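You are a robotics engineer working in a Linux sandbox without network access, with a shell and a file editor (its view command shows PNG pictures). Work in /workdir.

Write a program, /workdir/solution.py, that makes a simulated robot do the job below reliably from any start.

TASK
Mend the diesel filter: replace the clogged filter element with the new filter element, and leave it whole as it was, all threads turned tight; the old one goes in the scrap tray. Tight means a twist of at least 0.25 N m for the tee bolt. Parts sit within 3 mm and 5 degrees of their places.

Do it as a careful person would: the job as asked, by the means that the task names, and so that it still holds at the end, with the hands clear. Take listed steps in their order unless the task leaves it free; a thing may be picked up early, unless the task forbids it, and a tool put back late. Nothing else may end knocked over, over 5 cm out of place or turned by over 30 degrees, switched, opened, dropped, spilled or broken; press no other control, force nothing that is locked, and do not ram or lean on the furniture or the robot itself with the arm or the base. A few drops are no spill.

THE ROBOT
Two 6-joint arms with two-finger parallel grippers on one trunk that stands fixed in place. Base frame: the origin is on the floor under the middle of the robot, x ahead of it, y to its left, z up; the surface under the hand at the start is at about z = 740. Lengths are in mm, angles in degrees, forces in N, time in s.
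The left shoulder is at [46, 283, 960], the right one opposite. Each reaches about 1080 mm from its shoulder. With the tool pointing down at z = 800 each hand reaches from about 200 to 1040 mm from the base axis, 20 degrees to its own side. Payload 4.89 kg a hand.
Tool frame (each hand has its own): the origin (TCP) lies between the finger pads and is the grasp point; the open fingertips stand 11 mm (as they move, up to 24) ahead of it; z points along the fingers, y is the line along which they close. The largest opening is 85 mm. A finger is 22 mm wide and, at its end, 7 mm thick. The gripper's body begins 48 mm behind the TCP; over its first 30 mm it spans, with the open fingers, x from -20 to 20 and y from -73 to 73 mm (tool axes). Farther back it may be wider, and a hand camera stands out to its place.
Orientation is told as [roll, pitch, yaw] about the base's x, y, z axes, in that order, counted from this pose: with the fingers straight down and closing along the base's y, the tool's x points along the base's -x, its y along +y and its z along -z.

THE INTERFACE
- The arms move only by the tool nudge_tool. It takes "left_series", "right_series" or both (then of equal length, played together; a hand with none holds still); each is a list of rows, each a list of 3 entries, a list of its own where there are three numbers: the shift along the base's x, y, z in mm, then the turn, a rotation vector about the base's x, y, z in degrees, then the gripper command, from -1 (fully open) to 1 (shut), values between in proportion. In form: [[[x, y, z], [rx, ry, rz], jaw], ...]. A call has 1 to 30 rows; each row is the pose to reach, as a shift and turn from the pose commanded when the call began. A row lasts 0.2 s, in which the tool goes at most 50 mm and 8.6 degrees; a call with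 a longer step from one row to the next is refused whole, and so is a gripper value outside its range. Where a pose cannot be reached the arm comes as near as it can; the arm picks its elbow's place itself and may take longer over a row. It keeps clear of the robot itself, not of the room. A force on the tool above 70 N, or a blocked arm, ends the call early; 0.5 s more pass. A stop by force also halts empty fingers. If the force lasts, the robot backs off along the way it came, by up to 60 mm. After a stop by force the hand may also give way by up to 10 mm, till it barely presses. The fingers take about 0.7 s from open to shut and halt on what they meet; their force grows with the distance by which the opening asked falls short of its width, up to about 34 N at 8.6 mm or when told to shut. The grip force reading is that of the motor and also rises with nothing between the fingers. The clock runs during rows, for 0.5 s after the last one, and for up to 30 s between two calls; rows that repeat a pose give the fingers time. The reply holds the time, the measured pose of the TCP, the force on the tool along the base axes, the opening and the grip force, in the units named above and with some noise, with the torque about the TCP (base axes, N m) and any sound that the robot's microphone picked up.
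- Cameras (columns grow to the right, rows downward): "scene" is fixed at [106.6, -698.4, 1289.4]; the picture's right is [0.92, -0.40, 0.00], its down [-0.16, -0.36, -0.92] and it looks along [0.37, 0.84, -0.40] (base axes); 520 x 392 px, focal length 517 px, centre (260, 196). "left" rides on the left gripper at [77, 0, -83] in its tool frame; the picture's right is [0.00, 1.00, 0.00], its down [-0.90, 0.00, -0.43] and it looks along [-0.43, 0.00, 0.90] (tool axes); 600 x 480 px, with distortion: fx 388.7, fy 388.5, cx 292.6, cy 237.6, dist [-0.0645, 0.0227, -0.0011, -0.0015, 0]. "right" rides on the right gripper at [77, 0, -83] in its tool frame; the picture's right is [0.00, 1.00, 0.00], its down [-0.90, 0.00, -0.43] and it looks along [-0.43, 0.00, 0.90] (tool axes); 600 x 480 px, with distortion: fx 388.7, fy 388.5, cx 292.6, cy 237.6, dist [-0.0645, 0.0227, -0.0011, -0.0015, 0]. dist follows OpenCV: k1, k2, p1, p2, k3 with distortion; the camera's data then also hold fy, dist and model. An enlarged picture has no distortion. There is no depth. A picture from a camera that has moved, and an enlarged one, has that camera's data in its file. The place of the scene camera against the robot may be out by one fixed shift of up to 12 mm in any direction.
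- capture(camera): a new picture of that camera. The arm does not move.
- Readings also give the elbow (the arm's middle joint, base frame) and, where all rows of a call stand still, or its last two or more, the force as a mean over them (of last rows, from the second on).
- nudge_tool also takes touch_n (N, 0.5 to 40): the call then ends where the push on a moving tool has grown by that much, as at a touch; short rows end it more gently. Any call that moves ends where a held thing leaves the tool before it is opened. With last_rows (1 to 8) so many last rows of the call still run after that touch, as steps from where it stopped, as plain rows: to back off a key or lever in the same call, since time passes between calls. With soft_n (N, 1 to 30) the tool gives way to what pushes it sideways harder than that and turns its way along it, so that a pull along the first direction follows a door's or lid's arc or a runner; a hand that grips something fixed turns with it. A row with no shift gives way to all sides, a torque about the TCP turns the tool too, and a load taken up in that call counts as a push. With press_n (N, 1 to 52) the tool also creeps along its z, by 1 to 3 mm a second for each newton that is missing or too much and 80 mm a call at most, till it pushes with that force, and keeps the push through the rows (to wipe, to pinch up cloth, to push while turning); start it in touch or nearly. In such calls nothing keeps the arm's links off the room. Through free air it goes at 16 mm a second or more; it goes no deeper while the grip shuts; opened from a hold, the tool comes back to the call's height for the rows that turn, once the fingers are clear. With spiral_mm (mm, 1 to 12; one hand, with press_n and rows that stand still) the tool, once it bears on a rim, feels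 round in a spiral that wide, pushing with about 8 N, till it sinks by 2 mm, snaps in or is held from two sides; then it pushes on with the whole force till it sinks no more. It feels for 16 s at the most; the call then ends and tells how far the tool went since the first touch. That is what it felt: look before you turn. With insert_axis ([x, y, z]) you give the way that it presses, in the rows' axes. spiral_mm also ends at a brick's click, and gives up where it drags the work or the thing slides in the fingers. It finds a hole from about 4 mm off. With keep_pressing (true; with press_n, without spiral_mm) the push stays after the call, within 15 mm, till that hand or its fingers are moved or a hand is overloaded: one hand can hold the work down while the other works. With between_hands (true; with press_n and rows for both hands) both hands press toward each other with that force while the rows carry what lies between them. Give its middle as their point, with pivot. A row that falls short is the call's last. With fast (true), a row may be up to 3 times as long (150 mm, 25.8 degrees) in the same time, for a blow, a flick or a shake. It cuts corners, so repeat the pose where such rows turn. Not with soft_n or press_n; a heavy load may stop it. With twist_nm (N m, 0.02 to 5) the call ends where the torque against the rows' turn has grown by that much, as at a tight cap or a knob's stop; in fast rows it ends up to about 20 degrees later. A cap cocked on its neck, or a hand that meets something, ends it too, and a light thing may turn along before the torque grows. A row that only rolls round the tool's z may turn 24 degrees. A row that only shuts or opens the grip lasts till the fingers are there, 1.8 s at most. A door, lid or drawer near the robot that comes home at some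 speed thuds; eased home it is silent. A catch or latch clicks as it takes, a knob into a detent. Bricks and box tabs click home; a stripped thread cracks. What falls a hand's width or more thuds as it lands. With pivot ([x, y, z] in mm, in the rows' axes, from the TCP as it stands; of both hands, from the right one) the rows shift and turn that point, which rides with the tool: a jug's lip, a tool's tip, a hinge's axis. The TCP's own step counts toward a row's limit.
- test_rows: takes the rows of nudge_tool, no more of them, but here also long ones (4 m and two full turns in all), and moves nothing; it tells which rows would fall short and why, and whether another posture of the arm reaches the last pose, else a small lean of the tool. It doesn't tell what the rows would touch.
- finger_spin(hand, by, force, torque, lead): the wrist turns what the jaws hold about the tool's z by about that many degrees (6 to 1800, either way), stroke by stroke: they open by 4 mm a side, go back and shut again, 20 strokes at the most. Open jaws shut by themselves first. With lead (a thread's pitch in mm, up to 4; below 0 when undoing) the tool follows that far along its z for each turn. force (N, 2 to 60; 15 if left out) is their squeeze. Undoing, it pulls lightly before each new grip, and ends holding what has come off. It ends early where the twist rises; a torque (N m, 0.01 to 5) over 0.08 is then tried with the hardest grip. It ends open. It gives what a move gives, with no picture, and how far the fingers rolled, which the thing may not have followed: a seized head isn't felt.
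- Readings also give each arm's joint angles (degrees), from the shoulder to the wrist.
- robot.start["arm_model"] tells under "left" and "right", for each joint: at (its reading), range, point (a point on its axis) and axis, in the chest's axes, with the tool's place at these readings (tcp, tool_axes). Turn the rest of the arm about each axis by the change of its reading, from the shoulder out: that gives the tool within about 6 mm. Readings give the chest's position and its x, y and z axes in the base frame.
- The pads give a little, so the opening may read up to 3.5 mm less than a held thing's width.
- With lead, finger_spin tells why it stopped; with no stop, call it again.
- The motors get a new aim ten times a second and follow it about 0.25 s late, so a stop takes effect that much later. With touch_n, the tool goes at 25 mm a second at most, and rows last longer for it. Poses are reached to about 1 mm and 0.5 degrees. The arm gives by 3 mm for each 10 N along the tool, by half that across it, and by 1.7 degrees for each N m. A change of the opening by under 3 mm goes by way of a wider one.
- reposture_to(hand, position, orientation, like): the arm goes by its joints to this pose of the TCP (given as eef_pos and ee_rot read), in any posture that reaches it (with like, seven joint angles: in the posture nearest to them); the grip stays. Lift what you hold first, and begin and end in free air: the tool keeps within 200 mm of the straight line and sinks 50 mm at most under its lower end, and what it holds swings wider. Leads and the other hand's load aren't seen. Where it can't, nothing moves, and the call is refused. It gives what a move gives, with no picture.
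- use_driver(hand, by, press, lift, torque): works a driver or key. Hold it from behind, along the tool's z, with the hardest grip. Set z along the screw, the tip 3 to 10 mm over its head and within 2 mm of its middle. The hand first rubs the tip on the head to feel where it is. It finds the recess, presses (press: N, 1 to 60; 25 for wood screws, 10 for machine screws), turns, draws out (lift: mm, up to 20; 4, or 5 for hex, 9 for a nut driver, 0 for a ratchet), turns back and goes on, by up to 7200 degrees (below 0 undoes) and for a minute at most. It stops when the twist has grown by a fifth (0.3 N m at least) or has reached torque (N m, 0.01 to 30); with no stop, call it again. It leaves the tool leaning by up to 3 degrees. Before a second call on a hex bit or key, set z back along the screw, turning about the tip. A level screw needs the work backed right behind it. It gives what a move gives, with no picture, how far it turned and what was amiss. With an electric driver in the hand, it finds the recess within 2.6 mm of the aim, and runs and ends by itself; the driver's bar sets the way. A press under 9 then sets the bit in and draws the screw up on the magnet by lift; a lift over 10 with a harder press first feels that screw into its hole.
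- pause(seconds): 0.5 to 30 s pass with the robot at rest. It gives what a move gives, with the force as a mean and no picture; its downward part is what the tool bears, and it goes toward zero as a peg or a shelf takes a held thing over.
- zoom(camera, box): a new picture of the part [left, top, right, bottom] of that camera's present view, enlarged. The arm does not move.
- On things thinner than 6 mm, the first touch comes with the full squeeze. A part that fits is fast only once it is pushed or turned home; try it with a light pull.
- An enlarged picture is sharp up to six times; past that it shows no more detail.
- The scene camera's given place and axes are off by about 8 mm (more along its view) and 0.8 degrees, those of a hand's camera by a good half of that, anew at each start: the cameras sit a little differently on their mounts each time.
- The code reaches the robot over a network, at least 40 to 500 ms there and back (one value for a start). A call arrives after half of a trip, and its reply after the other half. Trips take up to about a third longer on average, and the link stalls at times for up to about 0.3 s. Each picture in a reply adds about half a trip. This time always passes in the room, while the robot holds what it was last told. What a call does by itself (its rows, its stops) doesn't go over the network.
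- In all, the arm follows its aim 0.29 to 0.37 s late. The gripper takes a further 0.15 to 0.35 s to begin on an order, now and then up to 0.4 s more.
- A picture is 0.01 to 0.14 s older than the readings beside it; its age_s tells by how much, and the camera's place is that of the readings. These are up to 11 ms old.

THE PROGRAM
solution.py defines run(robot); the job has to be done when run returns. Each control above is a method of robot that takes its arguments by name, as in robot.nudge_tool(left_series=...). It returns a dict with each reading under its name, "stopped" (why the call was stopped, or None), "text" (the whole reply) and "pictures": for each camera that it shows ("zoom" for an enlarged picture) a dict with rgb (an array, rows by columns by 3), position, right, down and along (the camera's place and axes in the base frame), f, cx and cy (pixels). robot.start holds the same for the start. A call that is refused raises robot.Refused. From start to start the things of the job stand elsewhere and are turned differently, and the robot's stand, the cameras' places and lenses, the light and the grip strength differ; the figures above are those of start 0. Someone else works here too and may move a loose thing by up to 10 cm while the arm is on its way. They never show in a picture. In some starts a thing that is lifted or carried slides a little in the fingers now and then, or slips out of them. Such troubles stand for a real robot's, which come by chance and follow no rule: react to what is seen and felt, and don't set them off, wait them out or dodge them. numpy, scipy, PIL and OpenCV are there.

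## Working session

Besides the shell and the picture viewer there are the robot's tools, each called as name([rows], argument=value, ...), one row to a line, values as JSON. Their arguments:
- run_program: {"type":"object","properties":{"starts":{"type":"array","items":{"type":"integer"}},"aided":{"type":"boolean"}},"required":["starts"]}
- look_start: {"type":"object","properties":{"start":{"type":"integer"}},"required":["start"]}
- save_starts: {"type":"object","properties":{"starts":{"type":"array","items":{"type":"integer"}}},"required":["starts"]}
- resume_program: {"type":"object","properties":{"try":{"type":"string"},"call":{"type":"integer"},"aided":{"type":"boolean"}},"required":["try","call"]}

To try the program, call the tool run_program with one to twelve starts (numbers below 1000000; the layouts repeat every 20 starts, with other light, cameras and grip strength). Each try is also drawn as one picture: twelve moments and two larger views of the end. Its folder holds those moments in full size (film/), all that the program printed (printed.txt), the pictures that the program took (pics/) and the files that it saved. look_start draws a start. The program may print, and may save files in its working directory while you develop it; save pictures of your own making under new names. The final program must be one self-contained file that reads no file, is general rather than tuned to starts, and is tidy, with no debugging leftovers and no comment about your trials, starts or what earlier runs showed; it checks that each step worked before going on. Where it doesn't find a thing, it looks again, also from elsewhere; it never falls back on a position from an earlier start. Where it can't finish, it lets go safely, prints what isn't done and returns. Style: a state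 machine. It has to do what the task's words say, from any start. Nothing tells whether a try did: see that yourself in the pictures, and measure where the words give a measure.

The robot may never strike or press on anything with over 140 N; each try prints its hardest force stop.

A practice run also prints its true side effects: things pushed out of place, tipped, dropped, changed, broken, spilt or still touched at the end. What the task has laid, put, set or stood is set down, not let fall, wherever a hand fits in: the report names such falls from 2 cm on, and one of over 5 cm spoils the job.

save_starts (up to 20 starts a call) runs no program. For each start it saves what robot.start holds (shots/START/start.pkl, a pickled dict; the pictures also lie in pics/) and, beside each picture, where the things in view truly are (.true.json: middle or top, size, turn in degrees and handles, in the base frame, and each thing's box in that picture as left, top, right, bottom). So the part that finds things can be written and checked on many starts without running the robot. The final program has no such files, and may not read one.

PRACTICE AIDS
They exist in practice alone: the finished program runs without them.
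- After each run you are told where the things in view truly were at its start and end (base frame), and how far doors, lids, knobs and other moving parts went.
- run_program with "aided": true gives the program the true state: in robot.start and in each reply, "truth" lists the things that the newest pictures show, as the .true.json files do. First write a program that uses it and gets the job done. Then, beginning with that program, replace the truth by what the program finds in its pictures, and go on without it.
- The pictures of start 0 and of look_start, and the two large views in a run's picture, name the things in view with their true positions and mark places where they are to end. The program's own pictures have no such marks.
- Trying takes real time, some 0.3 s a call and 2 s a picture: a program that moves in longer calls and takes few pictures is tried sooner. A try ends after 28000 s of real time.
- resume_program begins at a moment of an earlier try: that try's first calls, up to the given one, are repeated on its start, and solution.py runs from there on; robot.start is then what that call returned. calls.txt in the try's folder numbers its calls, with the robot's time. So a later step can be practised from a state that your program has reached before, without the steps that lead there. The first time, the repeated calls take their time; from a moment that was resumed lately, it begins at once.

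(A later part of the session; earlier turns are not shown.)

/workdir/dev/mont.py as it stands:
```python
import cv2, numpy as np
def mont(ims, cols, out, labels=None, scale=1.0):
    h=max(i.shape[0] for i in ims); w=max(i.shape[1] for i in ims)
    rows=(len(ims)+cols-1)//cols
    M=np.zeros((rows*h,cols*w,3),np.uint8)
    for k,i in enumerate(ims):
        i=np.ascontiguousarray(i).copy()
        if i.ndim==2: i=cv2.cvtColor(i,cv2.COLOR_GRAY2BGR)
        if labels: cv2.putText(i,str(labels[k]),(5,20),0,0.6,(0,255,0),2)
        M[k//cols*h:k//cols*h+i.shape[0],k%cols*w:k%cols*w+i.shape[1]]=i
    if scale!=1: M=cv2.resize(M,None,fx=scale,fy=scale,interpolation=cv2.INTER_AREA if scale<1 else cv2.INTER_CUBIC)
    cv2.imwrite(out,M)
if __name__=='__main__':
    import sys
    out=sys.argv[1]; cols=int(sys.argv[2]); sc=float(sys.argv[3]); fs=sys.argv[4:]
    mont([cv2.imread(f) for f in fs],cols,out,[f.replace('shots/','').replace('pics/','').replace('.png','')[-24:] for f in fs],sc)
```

View /workdir/view/a.png

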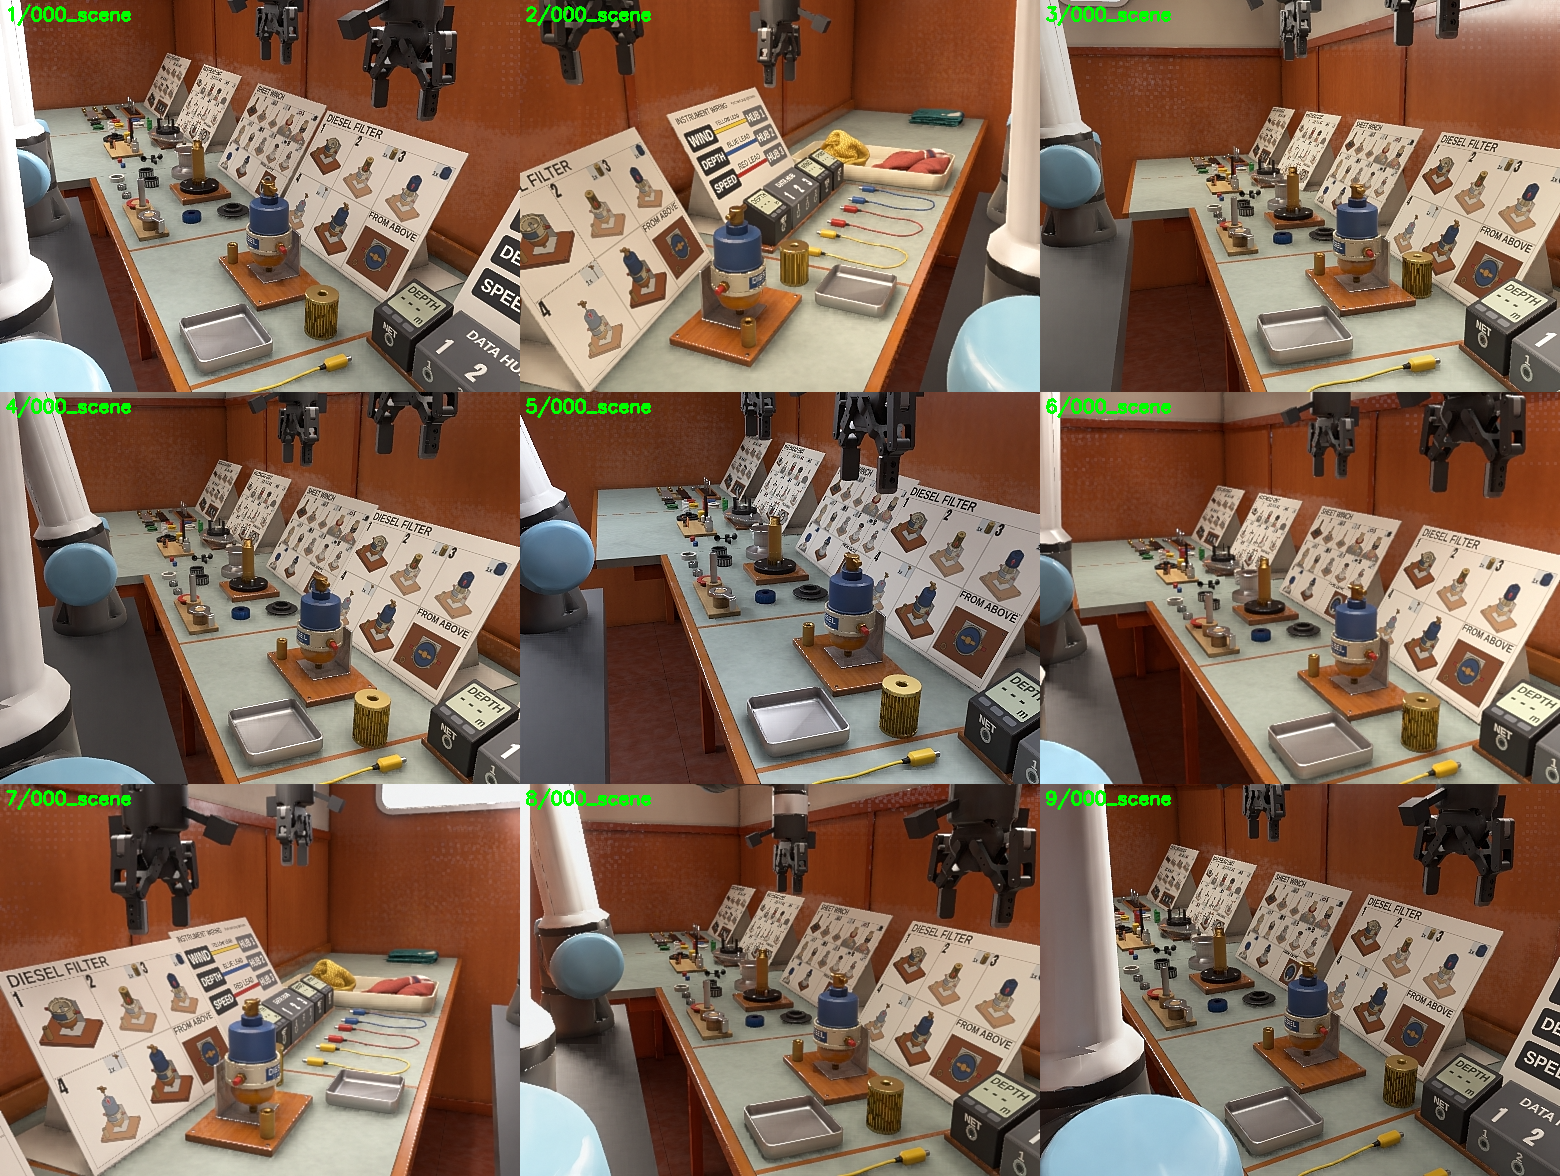

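View /workdir/view/b.png

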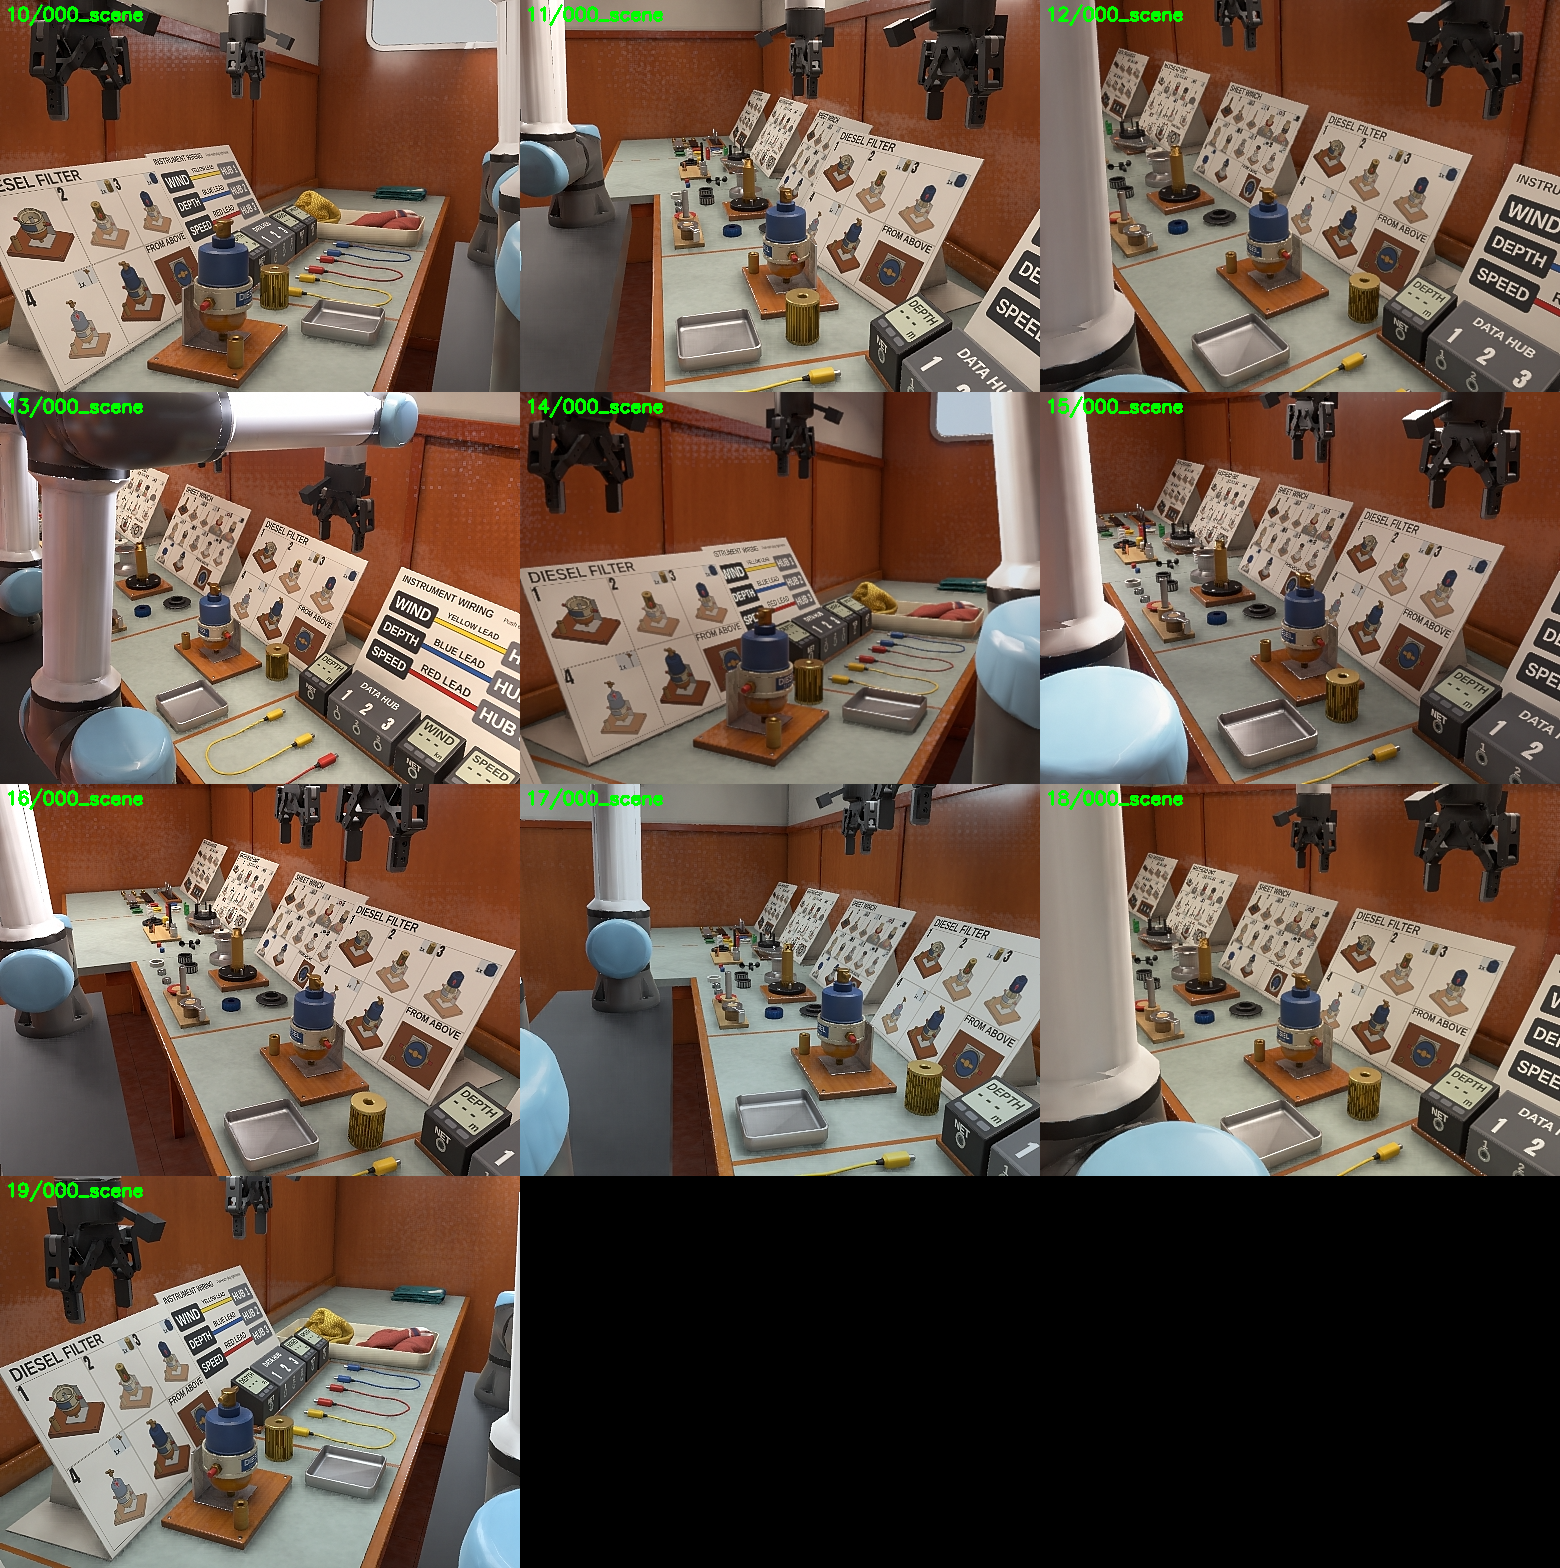

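```bash
cd /workdir; cat > dev/base.py <<'E'
import numpy as np, cv2, pickle
from scipy.spatial.transform import Rotation as Rot
DOWN = np.diag([-1.0, 1.0, -1.0])
class Arm:
    def __init__(s, robot, name):
        s.r=robot; s.n=name; s.last=robot.start; s.jaw=-1.0
    @property
    def pos(s): return np.array(s.last[s.n+'_eef_pos'],float)
    @property
    def rot(s): return Rot.from_euler('xyz',s.last[s.n+'_ee_rot'],degrees=True)
    def show(s,tag=''):
        l=s.last
        print(tag,'t',l['time'],{k[len(s.n)+1:]:v for k,v in l.items() if k.startswith(s.n) and 'elbow' not in k},'STOP',l['stopped'],list(l['pictures']))
        for line in l['text'].split('\n'):
            if not line.startswith(('left_','right_','chest','time')): print('    |',line)
    def rows(s,rows,**kw):
        s.last=s.r.nudge_tool(**{s.n+'_series':rows},**kw); s.show('rows'); return s.last
    def go(s,p,rpy=None,jaw=None,step=40,hold=0,**kw):
        if jaw is not None: s.jaw=jaw
        d=np.array(p,float)-s.pos
        rv=np.zeros(3) if rpy is None else (Rot.from_euler('xyz',rpy,degrees=True)*s.rot.inv()).as_rotvec(degrees=True)
        n=int(max(1,np.ceil(np.linalg.norm(d)/step),np.ceil(np.linalg.norm(rv)/8)))
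        n=min(n,30-hold)
        rows=[[(d*k/n).tolist(),(rv*k/n).tolist(),s.jaw] for k in list(range(1,n+1))+[n]*hold]
        return s.rows(rows,**kw)
    def grip(s,jaw,n=2):
        s.jaw=jaw
        return s.rows([[[0,0,0],[0,0,0],jaw]]*n)
def J(mm): return 1-2*mm/85
E
cat dev/base.py > solution.py; cat >> solution.py <<'E'
def run(robot):
    L=Arm(robot,'left'); R=Arm(robot,'right')
    print(robot.start.get('truth'))
    r=robot.zoom(camera='scene',box=[215,165,345,300]); print(r['text'], r['pictures'].keys(), {k:(v if k!='rgb' else v.shape) for k,v in r['pictures']['zoom'].items()})
    L.go([480,96,1080],[0,-30,0])
    r=robot.capture(camera='left'); print(r['text'], r.keys())
    robot.zoom(camera='left',box=[100,40,300,200])
    robot.zoom(camera='left',box=[300,40,500,200])
    robot.zoom(camera='left',box=[100,160,300,320])
    r=robot.zoom(camera='left',box=[300,160,500,320]);print(r['text'], r['pictures'].keys(), {k:(v if k!='rgb' else v.shape) for k,v in r['pictures']['zoom'].items()})
    L.go([470,90,1000],[0,0,0])
    robot.capture(camera='left')
    L.go([350,90,930],[0,-30,0])
    robot.capture(camera='left')
    L.go([350,90,850],[0,-60,0])
    robot.capture(camera='left')
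    L.go([350,90,1000],[0,0,0])
E
```

```text
(no output)
```

run_program(starts=[0], aided=true)

```text
start 0: the program ran to its end; ended at 12 s after 14 calls; force stops 0; side effects: none; picture: runs/002_start0/film.png
truly, at the start (base frame, mm): new filter element middle [445.0, -117.0, 776.0], turned 174.0 degrees; filter lid middle [470.0, 90.0, 880.0], turned -90.0 degrees; tee bolt middle [470.0, 90.0, 887.0], turned -90.0 degrees; scrap tray top [320.0, -65.0, 744.0], turned -90.0 degrees; yellow plug middle [448.0, -187.0, 748.0], turned -90.0 degrees; yellow plug middle [448.0, -283.0, 748.0], turned -90.0 degrees; red plug middle [448.0, -352.0, 748.0], turned -90.0 degrees; wiring chart middle [726.0, -400.0, 873.0], turned -90.0 degrees; yellow lead middle [335.0, -235.0, 743.0]; scrap tray middle [320.0, -65.0, 752.0], turned -90.0 degrees; leaflet middle [728.0, 96.0, 873.0], turned -90.0 degrees; red plug middle [448.0, -448.0, 748.0], turned -90.0 degrees
truly, at the end (base frame, mm): new filter element middle [445.0, -117.0, 776.0], turned 174.0 degrees; filter lid middle [470.0, 90.0, 880.0], turned -90.0 degrees; tee bolt middle [470.0, 90.0, 887.0], turned -90.0 degrees; scrap tray top [320.0, -65.0, 744.0], turned -90.0 degrees; scrap tray middle [320.0, -65.0, 752.0], turned -90.0 degrees; yellow plug middle [448.0, -187.0, 748.0], turned -90.0 degrees; feeder arm middle [309.0, 383.0, 773.0], turned -70.0 degrees; yellow plug middle [448.0, -283.0, 748.0], turned -90.0 degrees; red plug middle [448.0, -352.0, 748.0], turned -90.0 degrees; wiring chart middle [726.0, -400.0, 873.0], turned -90.0 degrees; yellow lead middle [335.0, -235.0, 743.0]; leaflet middle [728.0, 96.0, 873.0], turned -90.0 degrees; top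 nut middle [415.0, 425.0, 750.0], turned -90.0 degrees; drive shaft middle [305.0, 468.0, 802.0], turned -90.0 degrees; red plug middle [448.0, -448.0, 748.0], turned -90.0 degrees; parts block middle [305.0, 465.0, 763.0], turned -90.0 degrees
 array([-0.1578, -0.3627, -0.9185]), 'along': array([ 0.3664,  0.8422, -0.3955]), 'f': 1502.4, 'cx': 201.9, 'cy': 90.0, 'age_s': 0.034, 'rgb': (392, 520, 3)}
rows t 2.3 {'eef_pos': [480.9, 95.7, 1080.0], 'ee_rot': [0.0, -30.0, 0.0], 'ft_force': [0.5, 0.6, -0.6], 'wrist_torque': [0.0, 0.0, 0.04], 'opening': 85.4, 'finger_force': 0.1, 'joint angles': [29.6, -4.7, 0.0, 115.5, 137.4, 104.2, 26.1], "joints allow a turn about the tool's z of": [200.0, -140.0]} STOP None []
    | left joints allow a turn about the tool's z of: [200.0, -140.0]
taken dict_keys(['stopped', 'text', 'taken', 'truth', 'pictures'])
2.93 times; it has an f, cx and cy of its own dict_keys(['zoom']) {'position': array([ 373. ,   95.3, 1113. ]), 'right': array([ 4.e-04,  1.e+00, -0.e+00]), 'down': array([ 5.670e-01, -2.000e-04,  8.237e-01]), 'along': array([ 8.237e-01, -4.000e-04, -5.670e-01]), 'f': 1137.8, 'cx': -21.6, 'cy': 231.4, 'age_s': 0.023, 'rgb': (479, 600, 3)}
rows t 5.5 {'eef_pos': [469.4, 90.3, 1000.6], 'ee_rot': [0.1, 0.0, -0.1], 'ft_force': [0.4, -0.2, -1.2], 'wrist_torque': [-0.01, 0.03, -0.01], 'opening': 85.4, 'finger_force': 0.1, 'joint angles': [24.1, 5.7, 0.0, 105.2, 110.9, 90.1, 24.1], "joints allow a turn about the tool's z of": [200.0, -150.0]} STOP None []
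    | left joints allow a turn about the tool's z of: [200.0, -150.0]
rows t 7.4 {'eef_pos': [349.7, 89.3, 929.6], 'ee_rot': [-0.1, -30.0, 0.0], 'ft_force': [0.4, -0.7, -0.5], 'wrist_torque': [0.03, -0.02, -0.07], 'opening': 85.4, 'finger_force': 0.0, 'joint angles': [41.8, -2.0, 0.0, 138.6, 159.9, 109.4, 37.7], "joints allow a turn about the tool's z of": [210.0, -130.0]} STOP None []
    | left joints allow a turn about the tool's z of: [210.0, -130.0]
rows t 9.4 {'eef_pos': [350.5, 90.7, 850.0], 'ee_rot': [-0.5, -59.7, 0.3], 'ft_force': [-0.3, -0.4, 0.6], 'wrist_torque': [0.02, -0.01, 0.0], 'opening': 85.4, 'finger_force': 0.0, 'joint angles': [52.8, 38.8, 0.0, 144.8, 229.9, 133.3, 33.6], "joints allow a turn about the tool's z of": [200.0, -140.0]} STOP None []
    | left joints allow a turn about the tool's z of: [200.0, -140.0]
rows t 12.2 {'eef_pos': [349.4, 90.1, 1000.5], 'ee_rot': [0.4, -0.4, -0.3], 'ft_force': [0.3, -0.1, -0.6], 'wrist_torque': [-0.01, -0.04, 0.0], 'opening': 85.4, 'finger_force': 0.0, 'joint angles': [31.3, -6.5, 0.0, 117.5, 111.1, 90.6, 31.0], "joints allow a turn about the tool's z of": [200.0, -140.0]} STOP None []
    | left joints allow a turn about the tool's z of: [200.0, -140.0]
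```

```bash
cd /workdir; ls -R runs | head -60; cat runs/002_start0/calls.txt | cut -c1-200; python3 - <<'E'
import cv2,glob,sys
sys.path.insert(0,'dev')
from mont import mont
fs=sorted(glob.glob('runs/002_start0/pics/*.png'))
print(fs)
z=[f for f in fs if 'zoom' in f]
mont([cv2.imread(f)[::-1,::-1] for f in z[1:][::-1]],2,'view/a.png')
mont([cv2.imread(z[0])]+[cv2.imread(f)[::-1,::-1] for f in fs[-3:]],2,'view/b.png',scale=1.3)
E
```

```text
runs:
002_start0

runs/002_start0:
calls.txt
film
film.png
pics
printed.txt
solution.py

runs/002_start0/film:
00_0s.png
01_0s.png
02_6s.png
03_6s.png
04_6s.png
05_6s.png
06_12s.png
07_12s.png
08_12s.png
09_12s.png
10_12s.png
11_12s.png

runs/002_start0/pics:
000_left.json
000_left.png
000_right.json
000_right.png
000_scene.json
000_scene.png
001_zoom.json
001_zoom.png
003_left.json
003_left.png
004_zoom.json
004_zoom.png
005_zoom.json
005_zoom.png
006_zoom.json
006_zoom.png
007_zoom.json
007_zoom.png
010_left.json
010_left.png
012_left.json
012_left.png
014_left.json
014_left.png
1 0.1 s zoom
2 2.3 s nudge_tool
3 2.5 s capture
4 2.9 s zoom
5 3.1 s zoom
6 3.5 s zoom
7 3.8 s zoom
8 5.5 s nudge_tool
9 5.7 s capture
10 7.4 s nudge_tool
11 7.7 s capture
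12 9.4 s nudge_tool
13 9.7 s capture
14 12.2 s nudge_tool
['runs/002_start0/pics/000_left.png', 'runs/002_start0/pics/000_right.png', 'runs/002_start0/pics/000_scene.png', 'runs/002_start0/pics/001_zoom.png', 'runs/002_start0/pics/003_left.png', 'runs/002_start0/pics/004_zoom.png', 'runs/002_start0/pics/005_zoom.png', 'runs/002_start0/pics/006_zoom.png', 'runs/002_start0/pics/007_zoom.png', 'runs/002_start0/pics/010_left.png', 'runs/002_start0/pics/012_left.png', 'runs/002_start0/pics/014_left.png']
```

View /workdir/view/a.png

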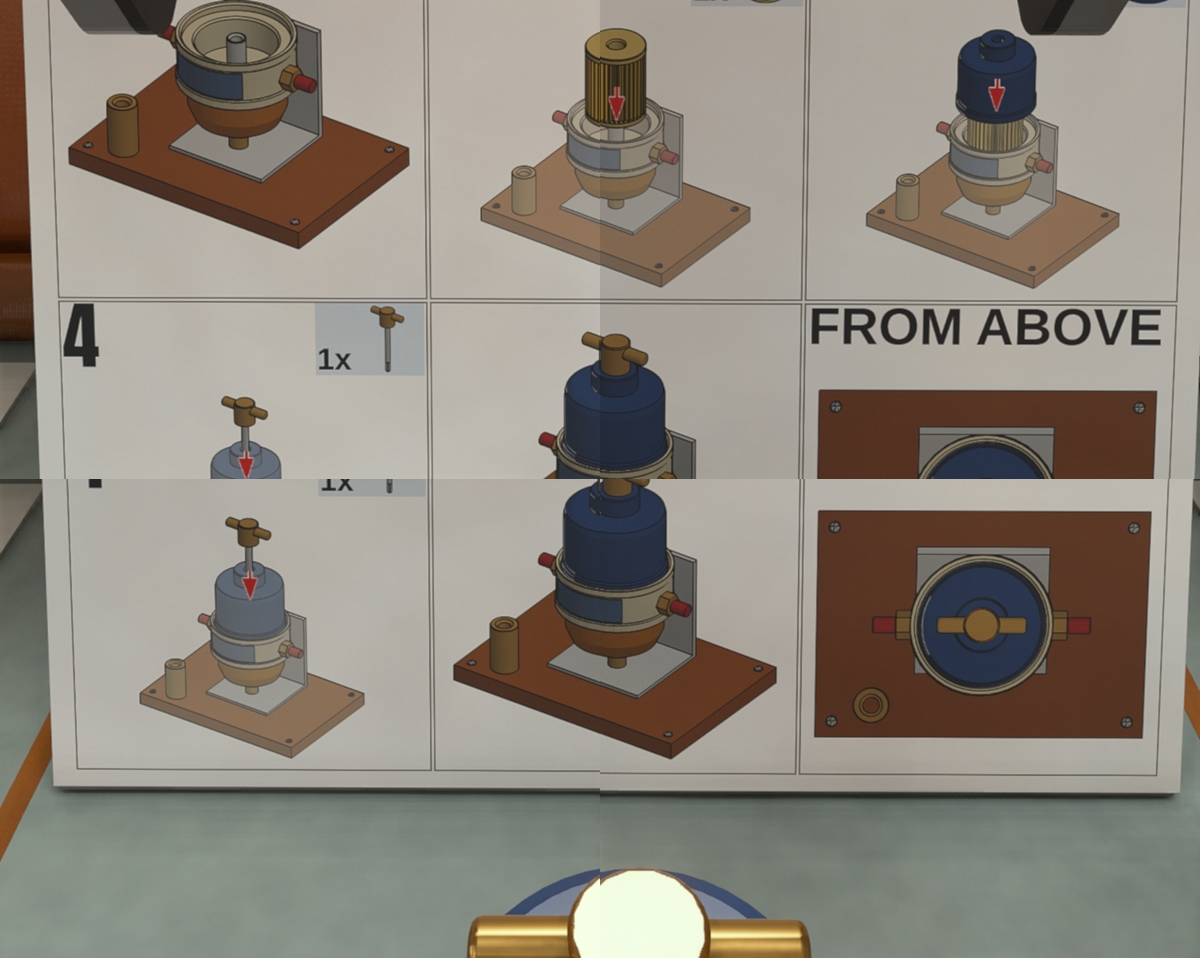

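View /workdir/view/b.png

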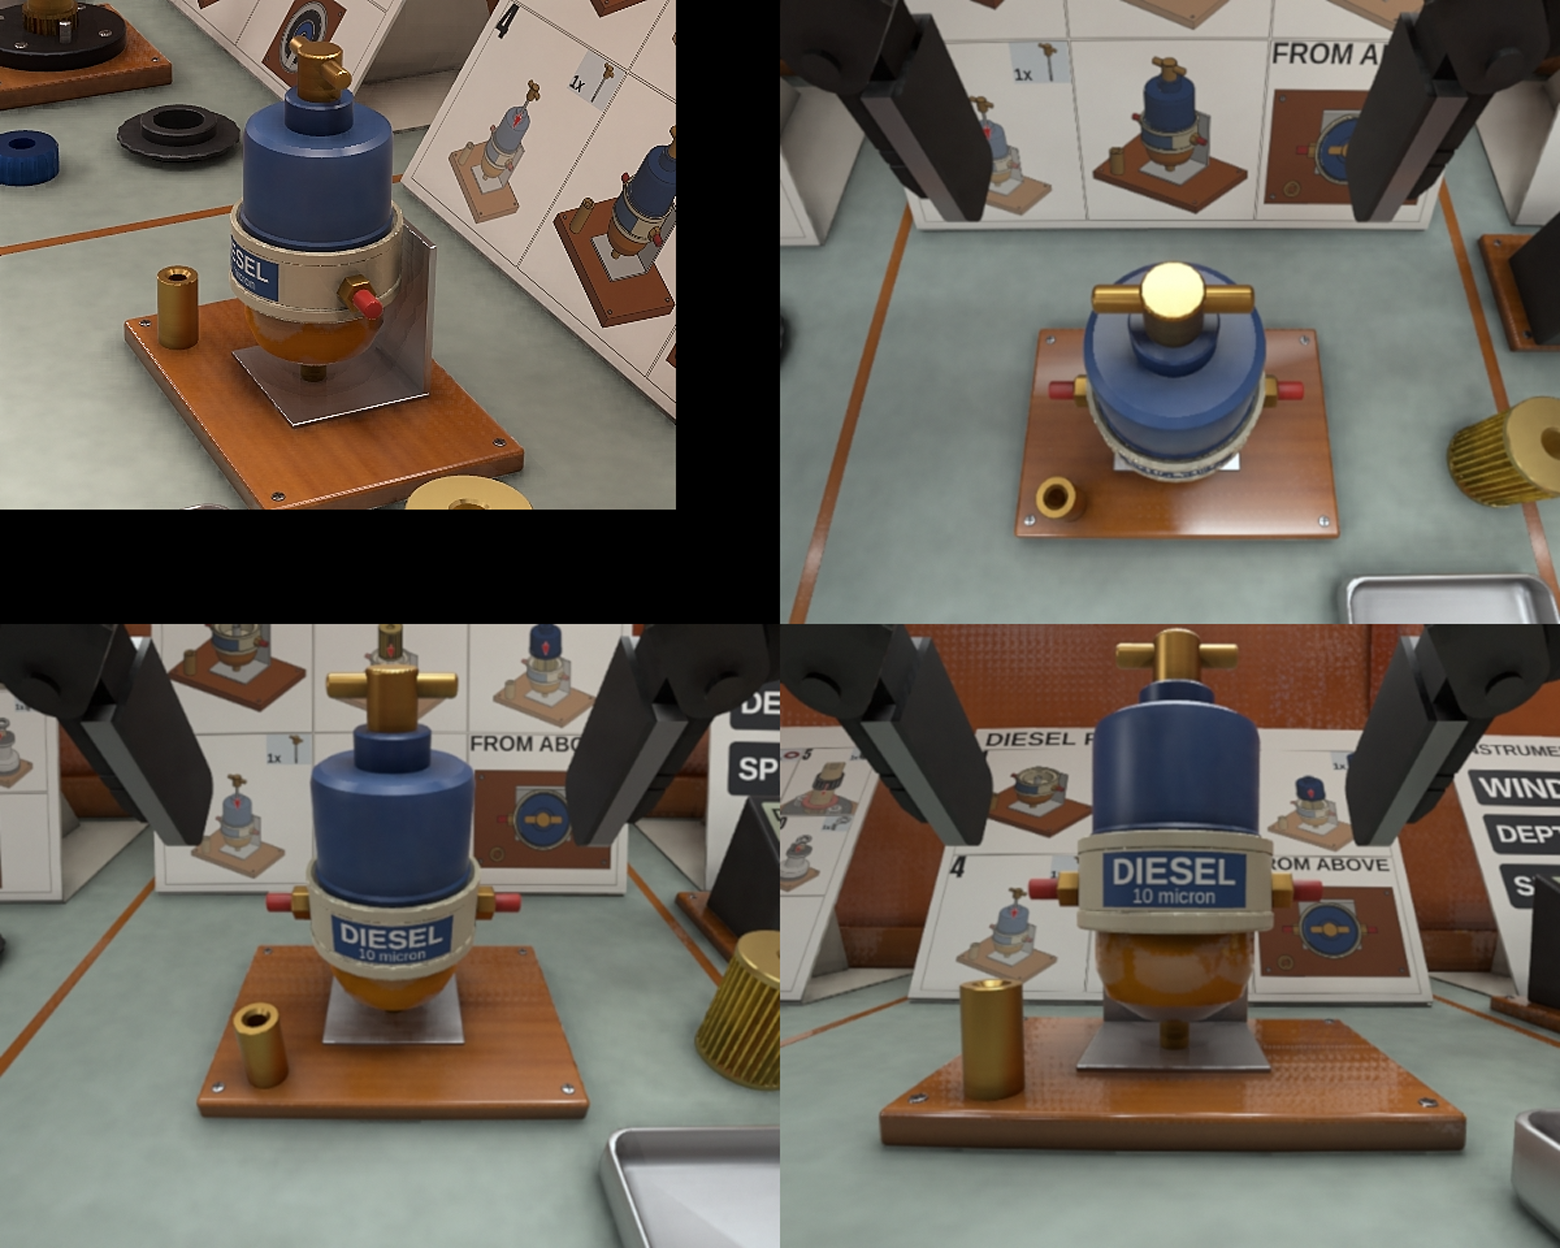

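```bash
cd /workdir; python3 - <<'E'
s=open('dev/base.py').read()
a=s.index("        print(tag,'t'"); b=s.index("    def rows")
s=s[:a]+'''        n=s.n+'_'
        print(tag,'t',l['time'],'p',l[n+'eef_pos'],'r',l[n+'ee_rot'],'F',l[n+'ft_force'],'T',l[n+'wrist_torque'],'o',l[n+'opening'],l[n+'finger_force'],'STOP' if l['stopped'] else '',l['stopped'] or '')
        for line in l['text'].split('\\n'):
            if not line.startswith(('left_e','right_e','left_f','right_f','left_w','right_w','left_o','right_o','left_j','right_j','chest','time','left joints','right joints')): print('    |',line)
'''+s[b:]
open('dev/base.py','w').write(s)
E
cat dev/base.py > solution.py; cat >> solution.py <<'E'
def tr(robot,names=('tee','filter')):
    r=robot.capture(camera='left')
    t=r['truth']; t=t['things'] if isinstance(t,dict) else t
    for o in t:
        if any(n in o['name'] for n in names): print('   TRUE',o['name'],o['centre'],o['yaw'],o['tilt'],o['foot_top_z'])
def run(robot):
    L=Arm(robot,'left'); R=Arm(robot,'right')
    R.go([450,-480,1150])
    L.go([470,90,1000],[0,0,-90])
    L.go([470,90,943],[0,0,-90])
    L.go([470,90,943],[0,0,-90],hold=3)
    print(L.last['text'], L.last.keys())
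    for k in range(8):
        L.grip(1,3)
        if k==0: tr(robot)
        L.rows([[[0,0,0],[0,0,15*i],1] for i in range(1,13)]+[[[0,0,0],[0,0,180],1]]*3)
        tr(robot)
        L.rows([[[0,0,2],[0,0,0],1]]*4)
        L.rows([[[0,0,-2],[0,0,0],1]]*4)
        L.grip(J(75),2)
        L.rows([[[0,0,0],[0,0,-22.5*i],L.jaw] for i in range(1,9)])
E
```

```text
(no output)
```

run_program(starts=[0], aided=true)

```text
start 0: the program ran to its end; ended at 126 s after 61 calls; force stops 0; side effects: none; picture: runs/003_start0/film.png
truly, at the start (base frame, mm): new filter element middle [445.0, -117.0, 776.0], turned 174.0 degrees; filter lid middle [470.0, 90.0, 880.0], turned -90.0 degrees; tee bolt middle [470.0, 90.0, 887.0], turned -90.0 degrees; scrap tray top [320.0, -65.0, 744.0], turned -90.0 degrees; yellow plug middle [448.0, -187.0, 748.0], turned -90.0 degrees; yellow plug middle [448.0, -283.0, 748.0], turned -90.0 degrees; red plug middle [448.0, -352.0, 748.0], turned -90.0 degrees; wiring chart middle [726.0, -400.0, 873.0], turned -90.0 degrees; yellow lead middle [335.0, -235.0, 743.0]; scrap tray middle [320.0, -65.0, 752.0], turned -90.0 degrees; leaflet middle [728.0, 96.0, 873.0], turned -90.0 degrees; red plug middle [448.0, -448.0, 748.0], turned -90.0 degrees
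truly, at the end (base frame, mm): new filter element middle [445.0, -117.0, 776.0], turned 174.0 degrees; filter lid middle [470.0, 90.0, 880.0], turned -90.0 degrees; tee bolt middle [470.0, 90.0, 892.0], turned -89.0 degrees; scrap tray top [320.0, -65.0, 744.0], turned -90.0 degrees; leaflet middle [728.0, 96.0, 873.0], turned -90.0 degrees; scrap tray middle [320.0, -65.0, 752.0], turned -90.0 degrees; yellow plug middle [448.0, -187.0, 748.0], turned -90.0 degrees; feeder arm middle [309.0, 383.0, 773.0], turned -70.0 degrees; top nut middle [415.0, 425.0, 750.0], turned -90.0 degrees; jaw crown middle [525.0, 425.0, 750.0], turned -90.0 degrees; red plug middle [448.0, -448.0, 748.0], turned -90.0 degrees; yellow lead middle [335.0, -235.0, 743.0]; yellow plug middle [448.0, -283.0, 748.0], turned -90.0 degrees; red plug middle [448.0, -352.0, 748.0], turned -90.0 degrees; red lead middle [335.0, -400.0, 743.0]; wiring chart middle [726.0, -400.0, 873.0], turned -90.0 degrees
_mean force: [-1.44, 0.0, 0.07]
    | right_mean force: [0.03, 0.08, 0.01]
rows t 103.3 p [469.8, 89.8, 943.8] r [-0.2, -0.1, 90.3] F [-0.4, 0.2, 2.4] T [-0.02, 0.04, -0.02] o 22.0 33.4  
    | left_mean force: [-0.65, -0.26, 2.26]
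    | right_mean force: [0.1, 0.19, -0.18]
   TRUE new filter element [445.0, -117.0, 776.0] 174.0 0 [740.0, 812.0]
   TRUE filter lid [470.0, 90.0, 880.0] -90.0 0 [844.0, 916.0]
   TRUE tee bolt [470.0, 90.0, 891.0] 91.0 0 [838.0, 944.0]
rows t 105.2 p [469.8, 89.8, 943.8] r [-0.2, -0.1, 90.2] F [0.7, -0.4, -3.3] T [0.0, -0.03, 0.05] o 22.0 34.2  
    | left_mean force: [0.4, -0.3, -2.78]
    | right_mean force: [0.03, 0.27, -0.07]
rows t 106.9 p [469.9, 89.8, 943.8] r [-0.2, -0.1, 90.2] F [-1.3, -3.3, 0.0] T [0.01, -0.02, 0.05] o 22.0 33.8  
    | left_mean force: [-1.58, -2.76, -0.28]
    | right_mean force: [-0.04, 0.02, -0.05]
rows t 108.8 p [470.2, 89.9, 943.1] r [-0.2, -0.1, 90.2] F [-0.2, 0.0, -0.8] T [-0.02, -0.01, 0.01] o 75.7 0.2  
    | left_mean force: [-0.29, -0.69, -0.05]
    | right_mean force: [-0.04, -0.16, -0.08]
rows t 111.3 p [470.5, 90.8, 943.8] r [-0.1, -0.4, -89.9] F [0.2, 0.9, -0.4] T [-0.01, 0.01, 0.04] o 75.7 0.2  
rows t 113.6 p [470.1, 90.7, 943.9] r [-0.1, -0.4, -89.8] F [-1.8, -0.3, 1.4] T [0.01, 0.02, 0.02] o 22.0 33.8  
    | left_mean force: [-0.75, -0.09, 0.11]
    | right_mean force: [-0.14, 0.08, 0.14]
rows t 117.5 p [469.9, 89.3, 944.6] r [-0.1, -0.3, 90.2] F [-1.1, -3.2, 2.8] T [0.0, 0.01, -0.01] o 22.0 33.5  
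    | left_mean force: [-2.4, -2.87, 2.24]
    | right_mean force: [-0.04, 0.02, -0.16]
   TRUE new filter element [445.0, -117.0, 776.0] 174.0 0 [740.0, 812.0]
   TRUE filter lid [470.0, 90.0, 880.0] -90.0 0 [844.0, 916.0]
   TRUE tee bolt [470.0, 90.0, 892.0] -89.0 0 [839.0, 945.0]
rows t 119.5 p [469.9, 89.3, 944.6] r [-0.1, -0.3, 90.2] F [-1.1, -3.4, -2.5] T [-0.02, -0.03, -0.01] o 22.0 33.7  
    | left_mean force: [-1.36, -3.51, -2.61]
    | right_mean force: [0.02, 0.35, 0.22]
rows t 121.1 p [469.9, 89.3, 944.6] r [-0.1, -0.3, 90.2] F [-1.7, -1.8, 2.1] T [0.01, 0.0, -0.01] o 22.0 33.6  
    | left_mean force: [-2.15, -2.97, 1.81]
    | right_mean force: [-0.31, 0.05, 0.05]
rows t 123.7 p [469.9, 89.4, 944.7] r [-0.1, -0.3, 90.2] F [0.0, -0.7, 0.6] T [0.0, 0.0, -0.01] o 75.4 0.0  
    | left_mean force: [-0.26, -0.12, -0.04]
    | right_mean force: [-0.05, 0.13, -0.13]
rows t 126.2 p [470.4, 90.2, 943.7] r [-0.3, -0.3, -90.1] F [-0.9, 0.3, 0.6] T [0.0, -0.01, 0.03] o 75.4 0.0
```

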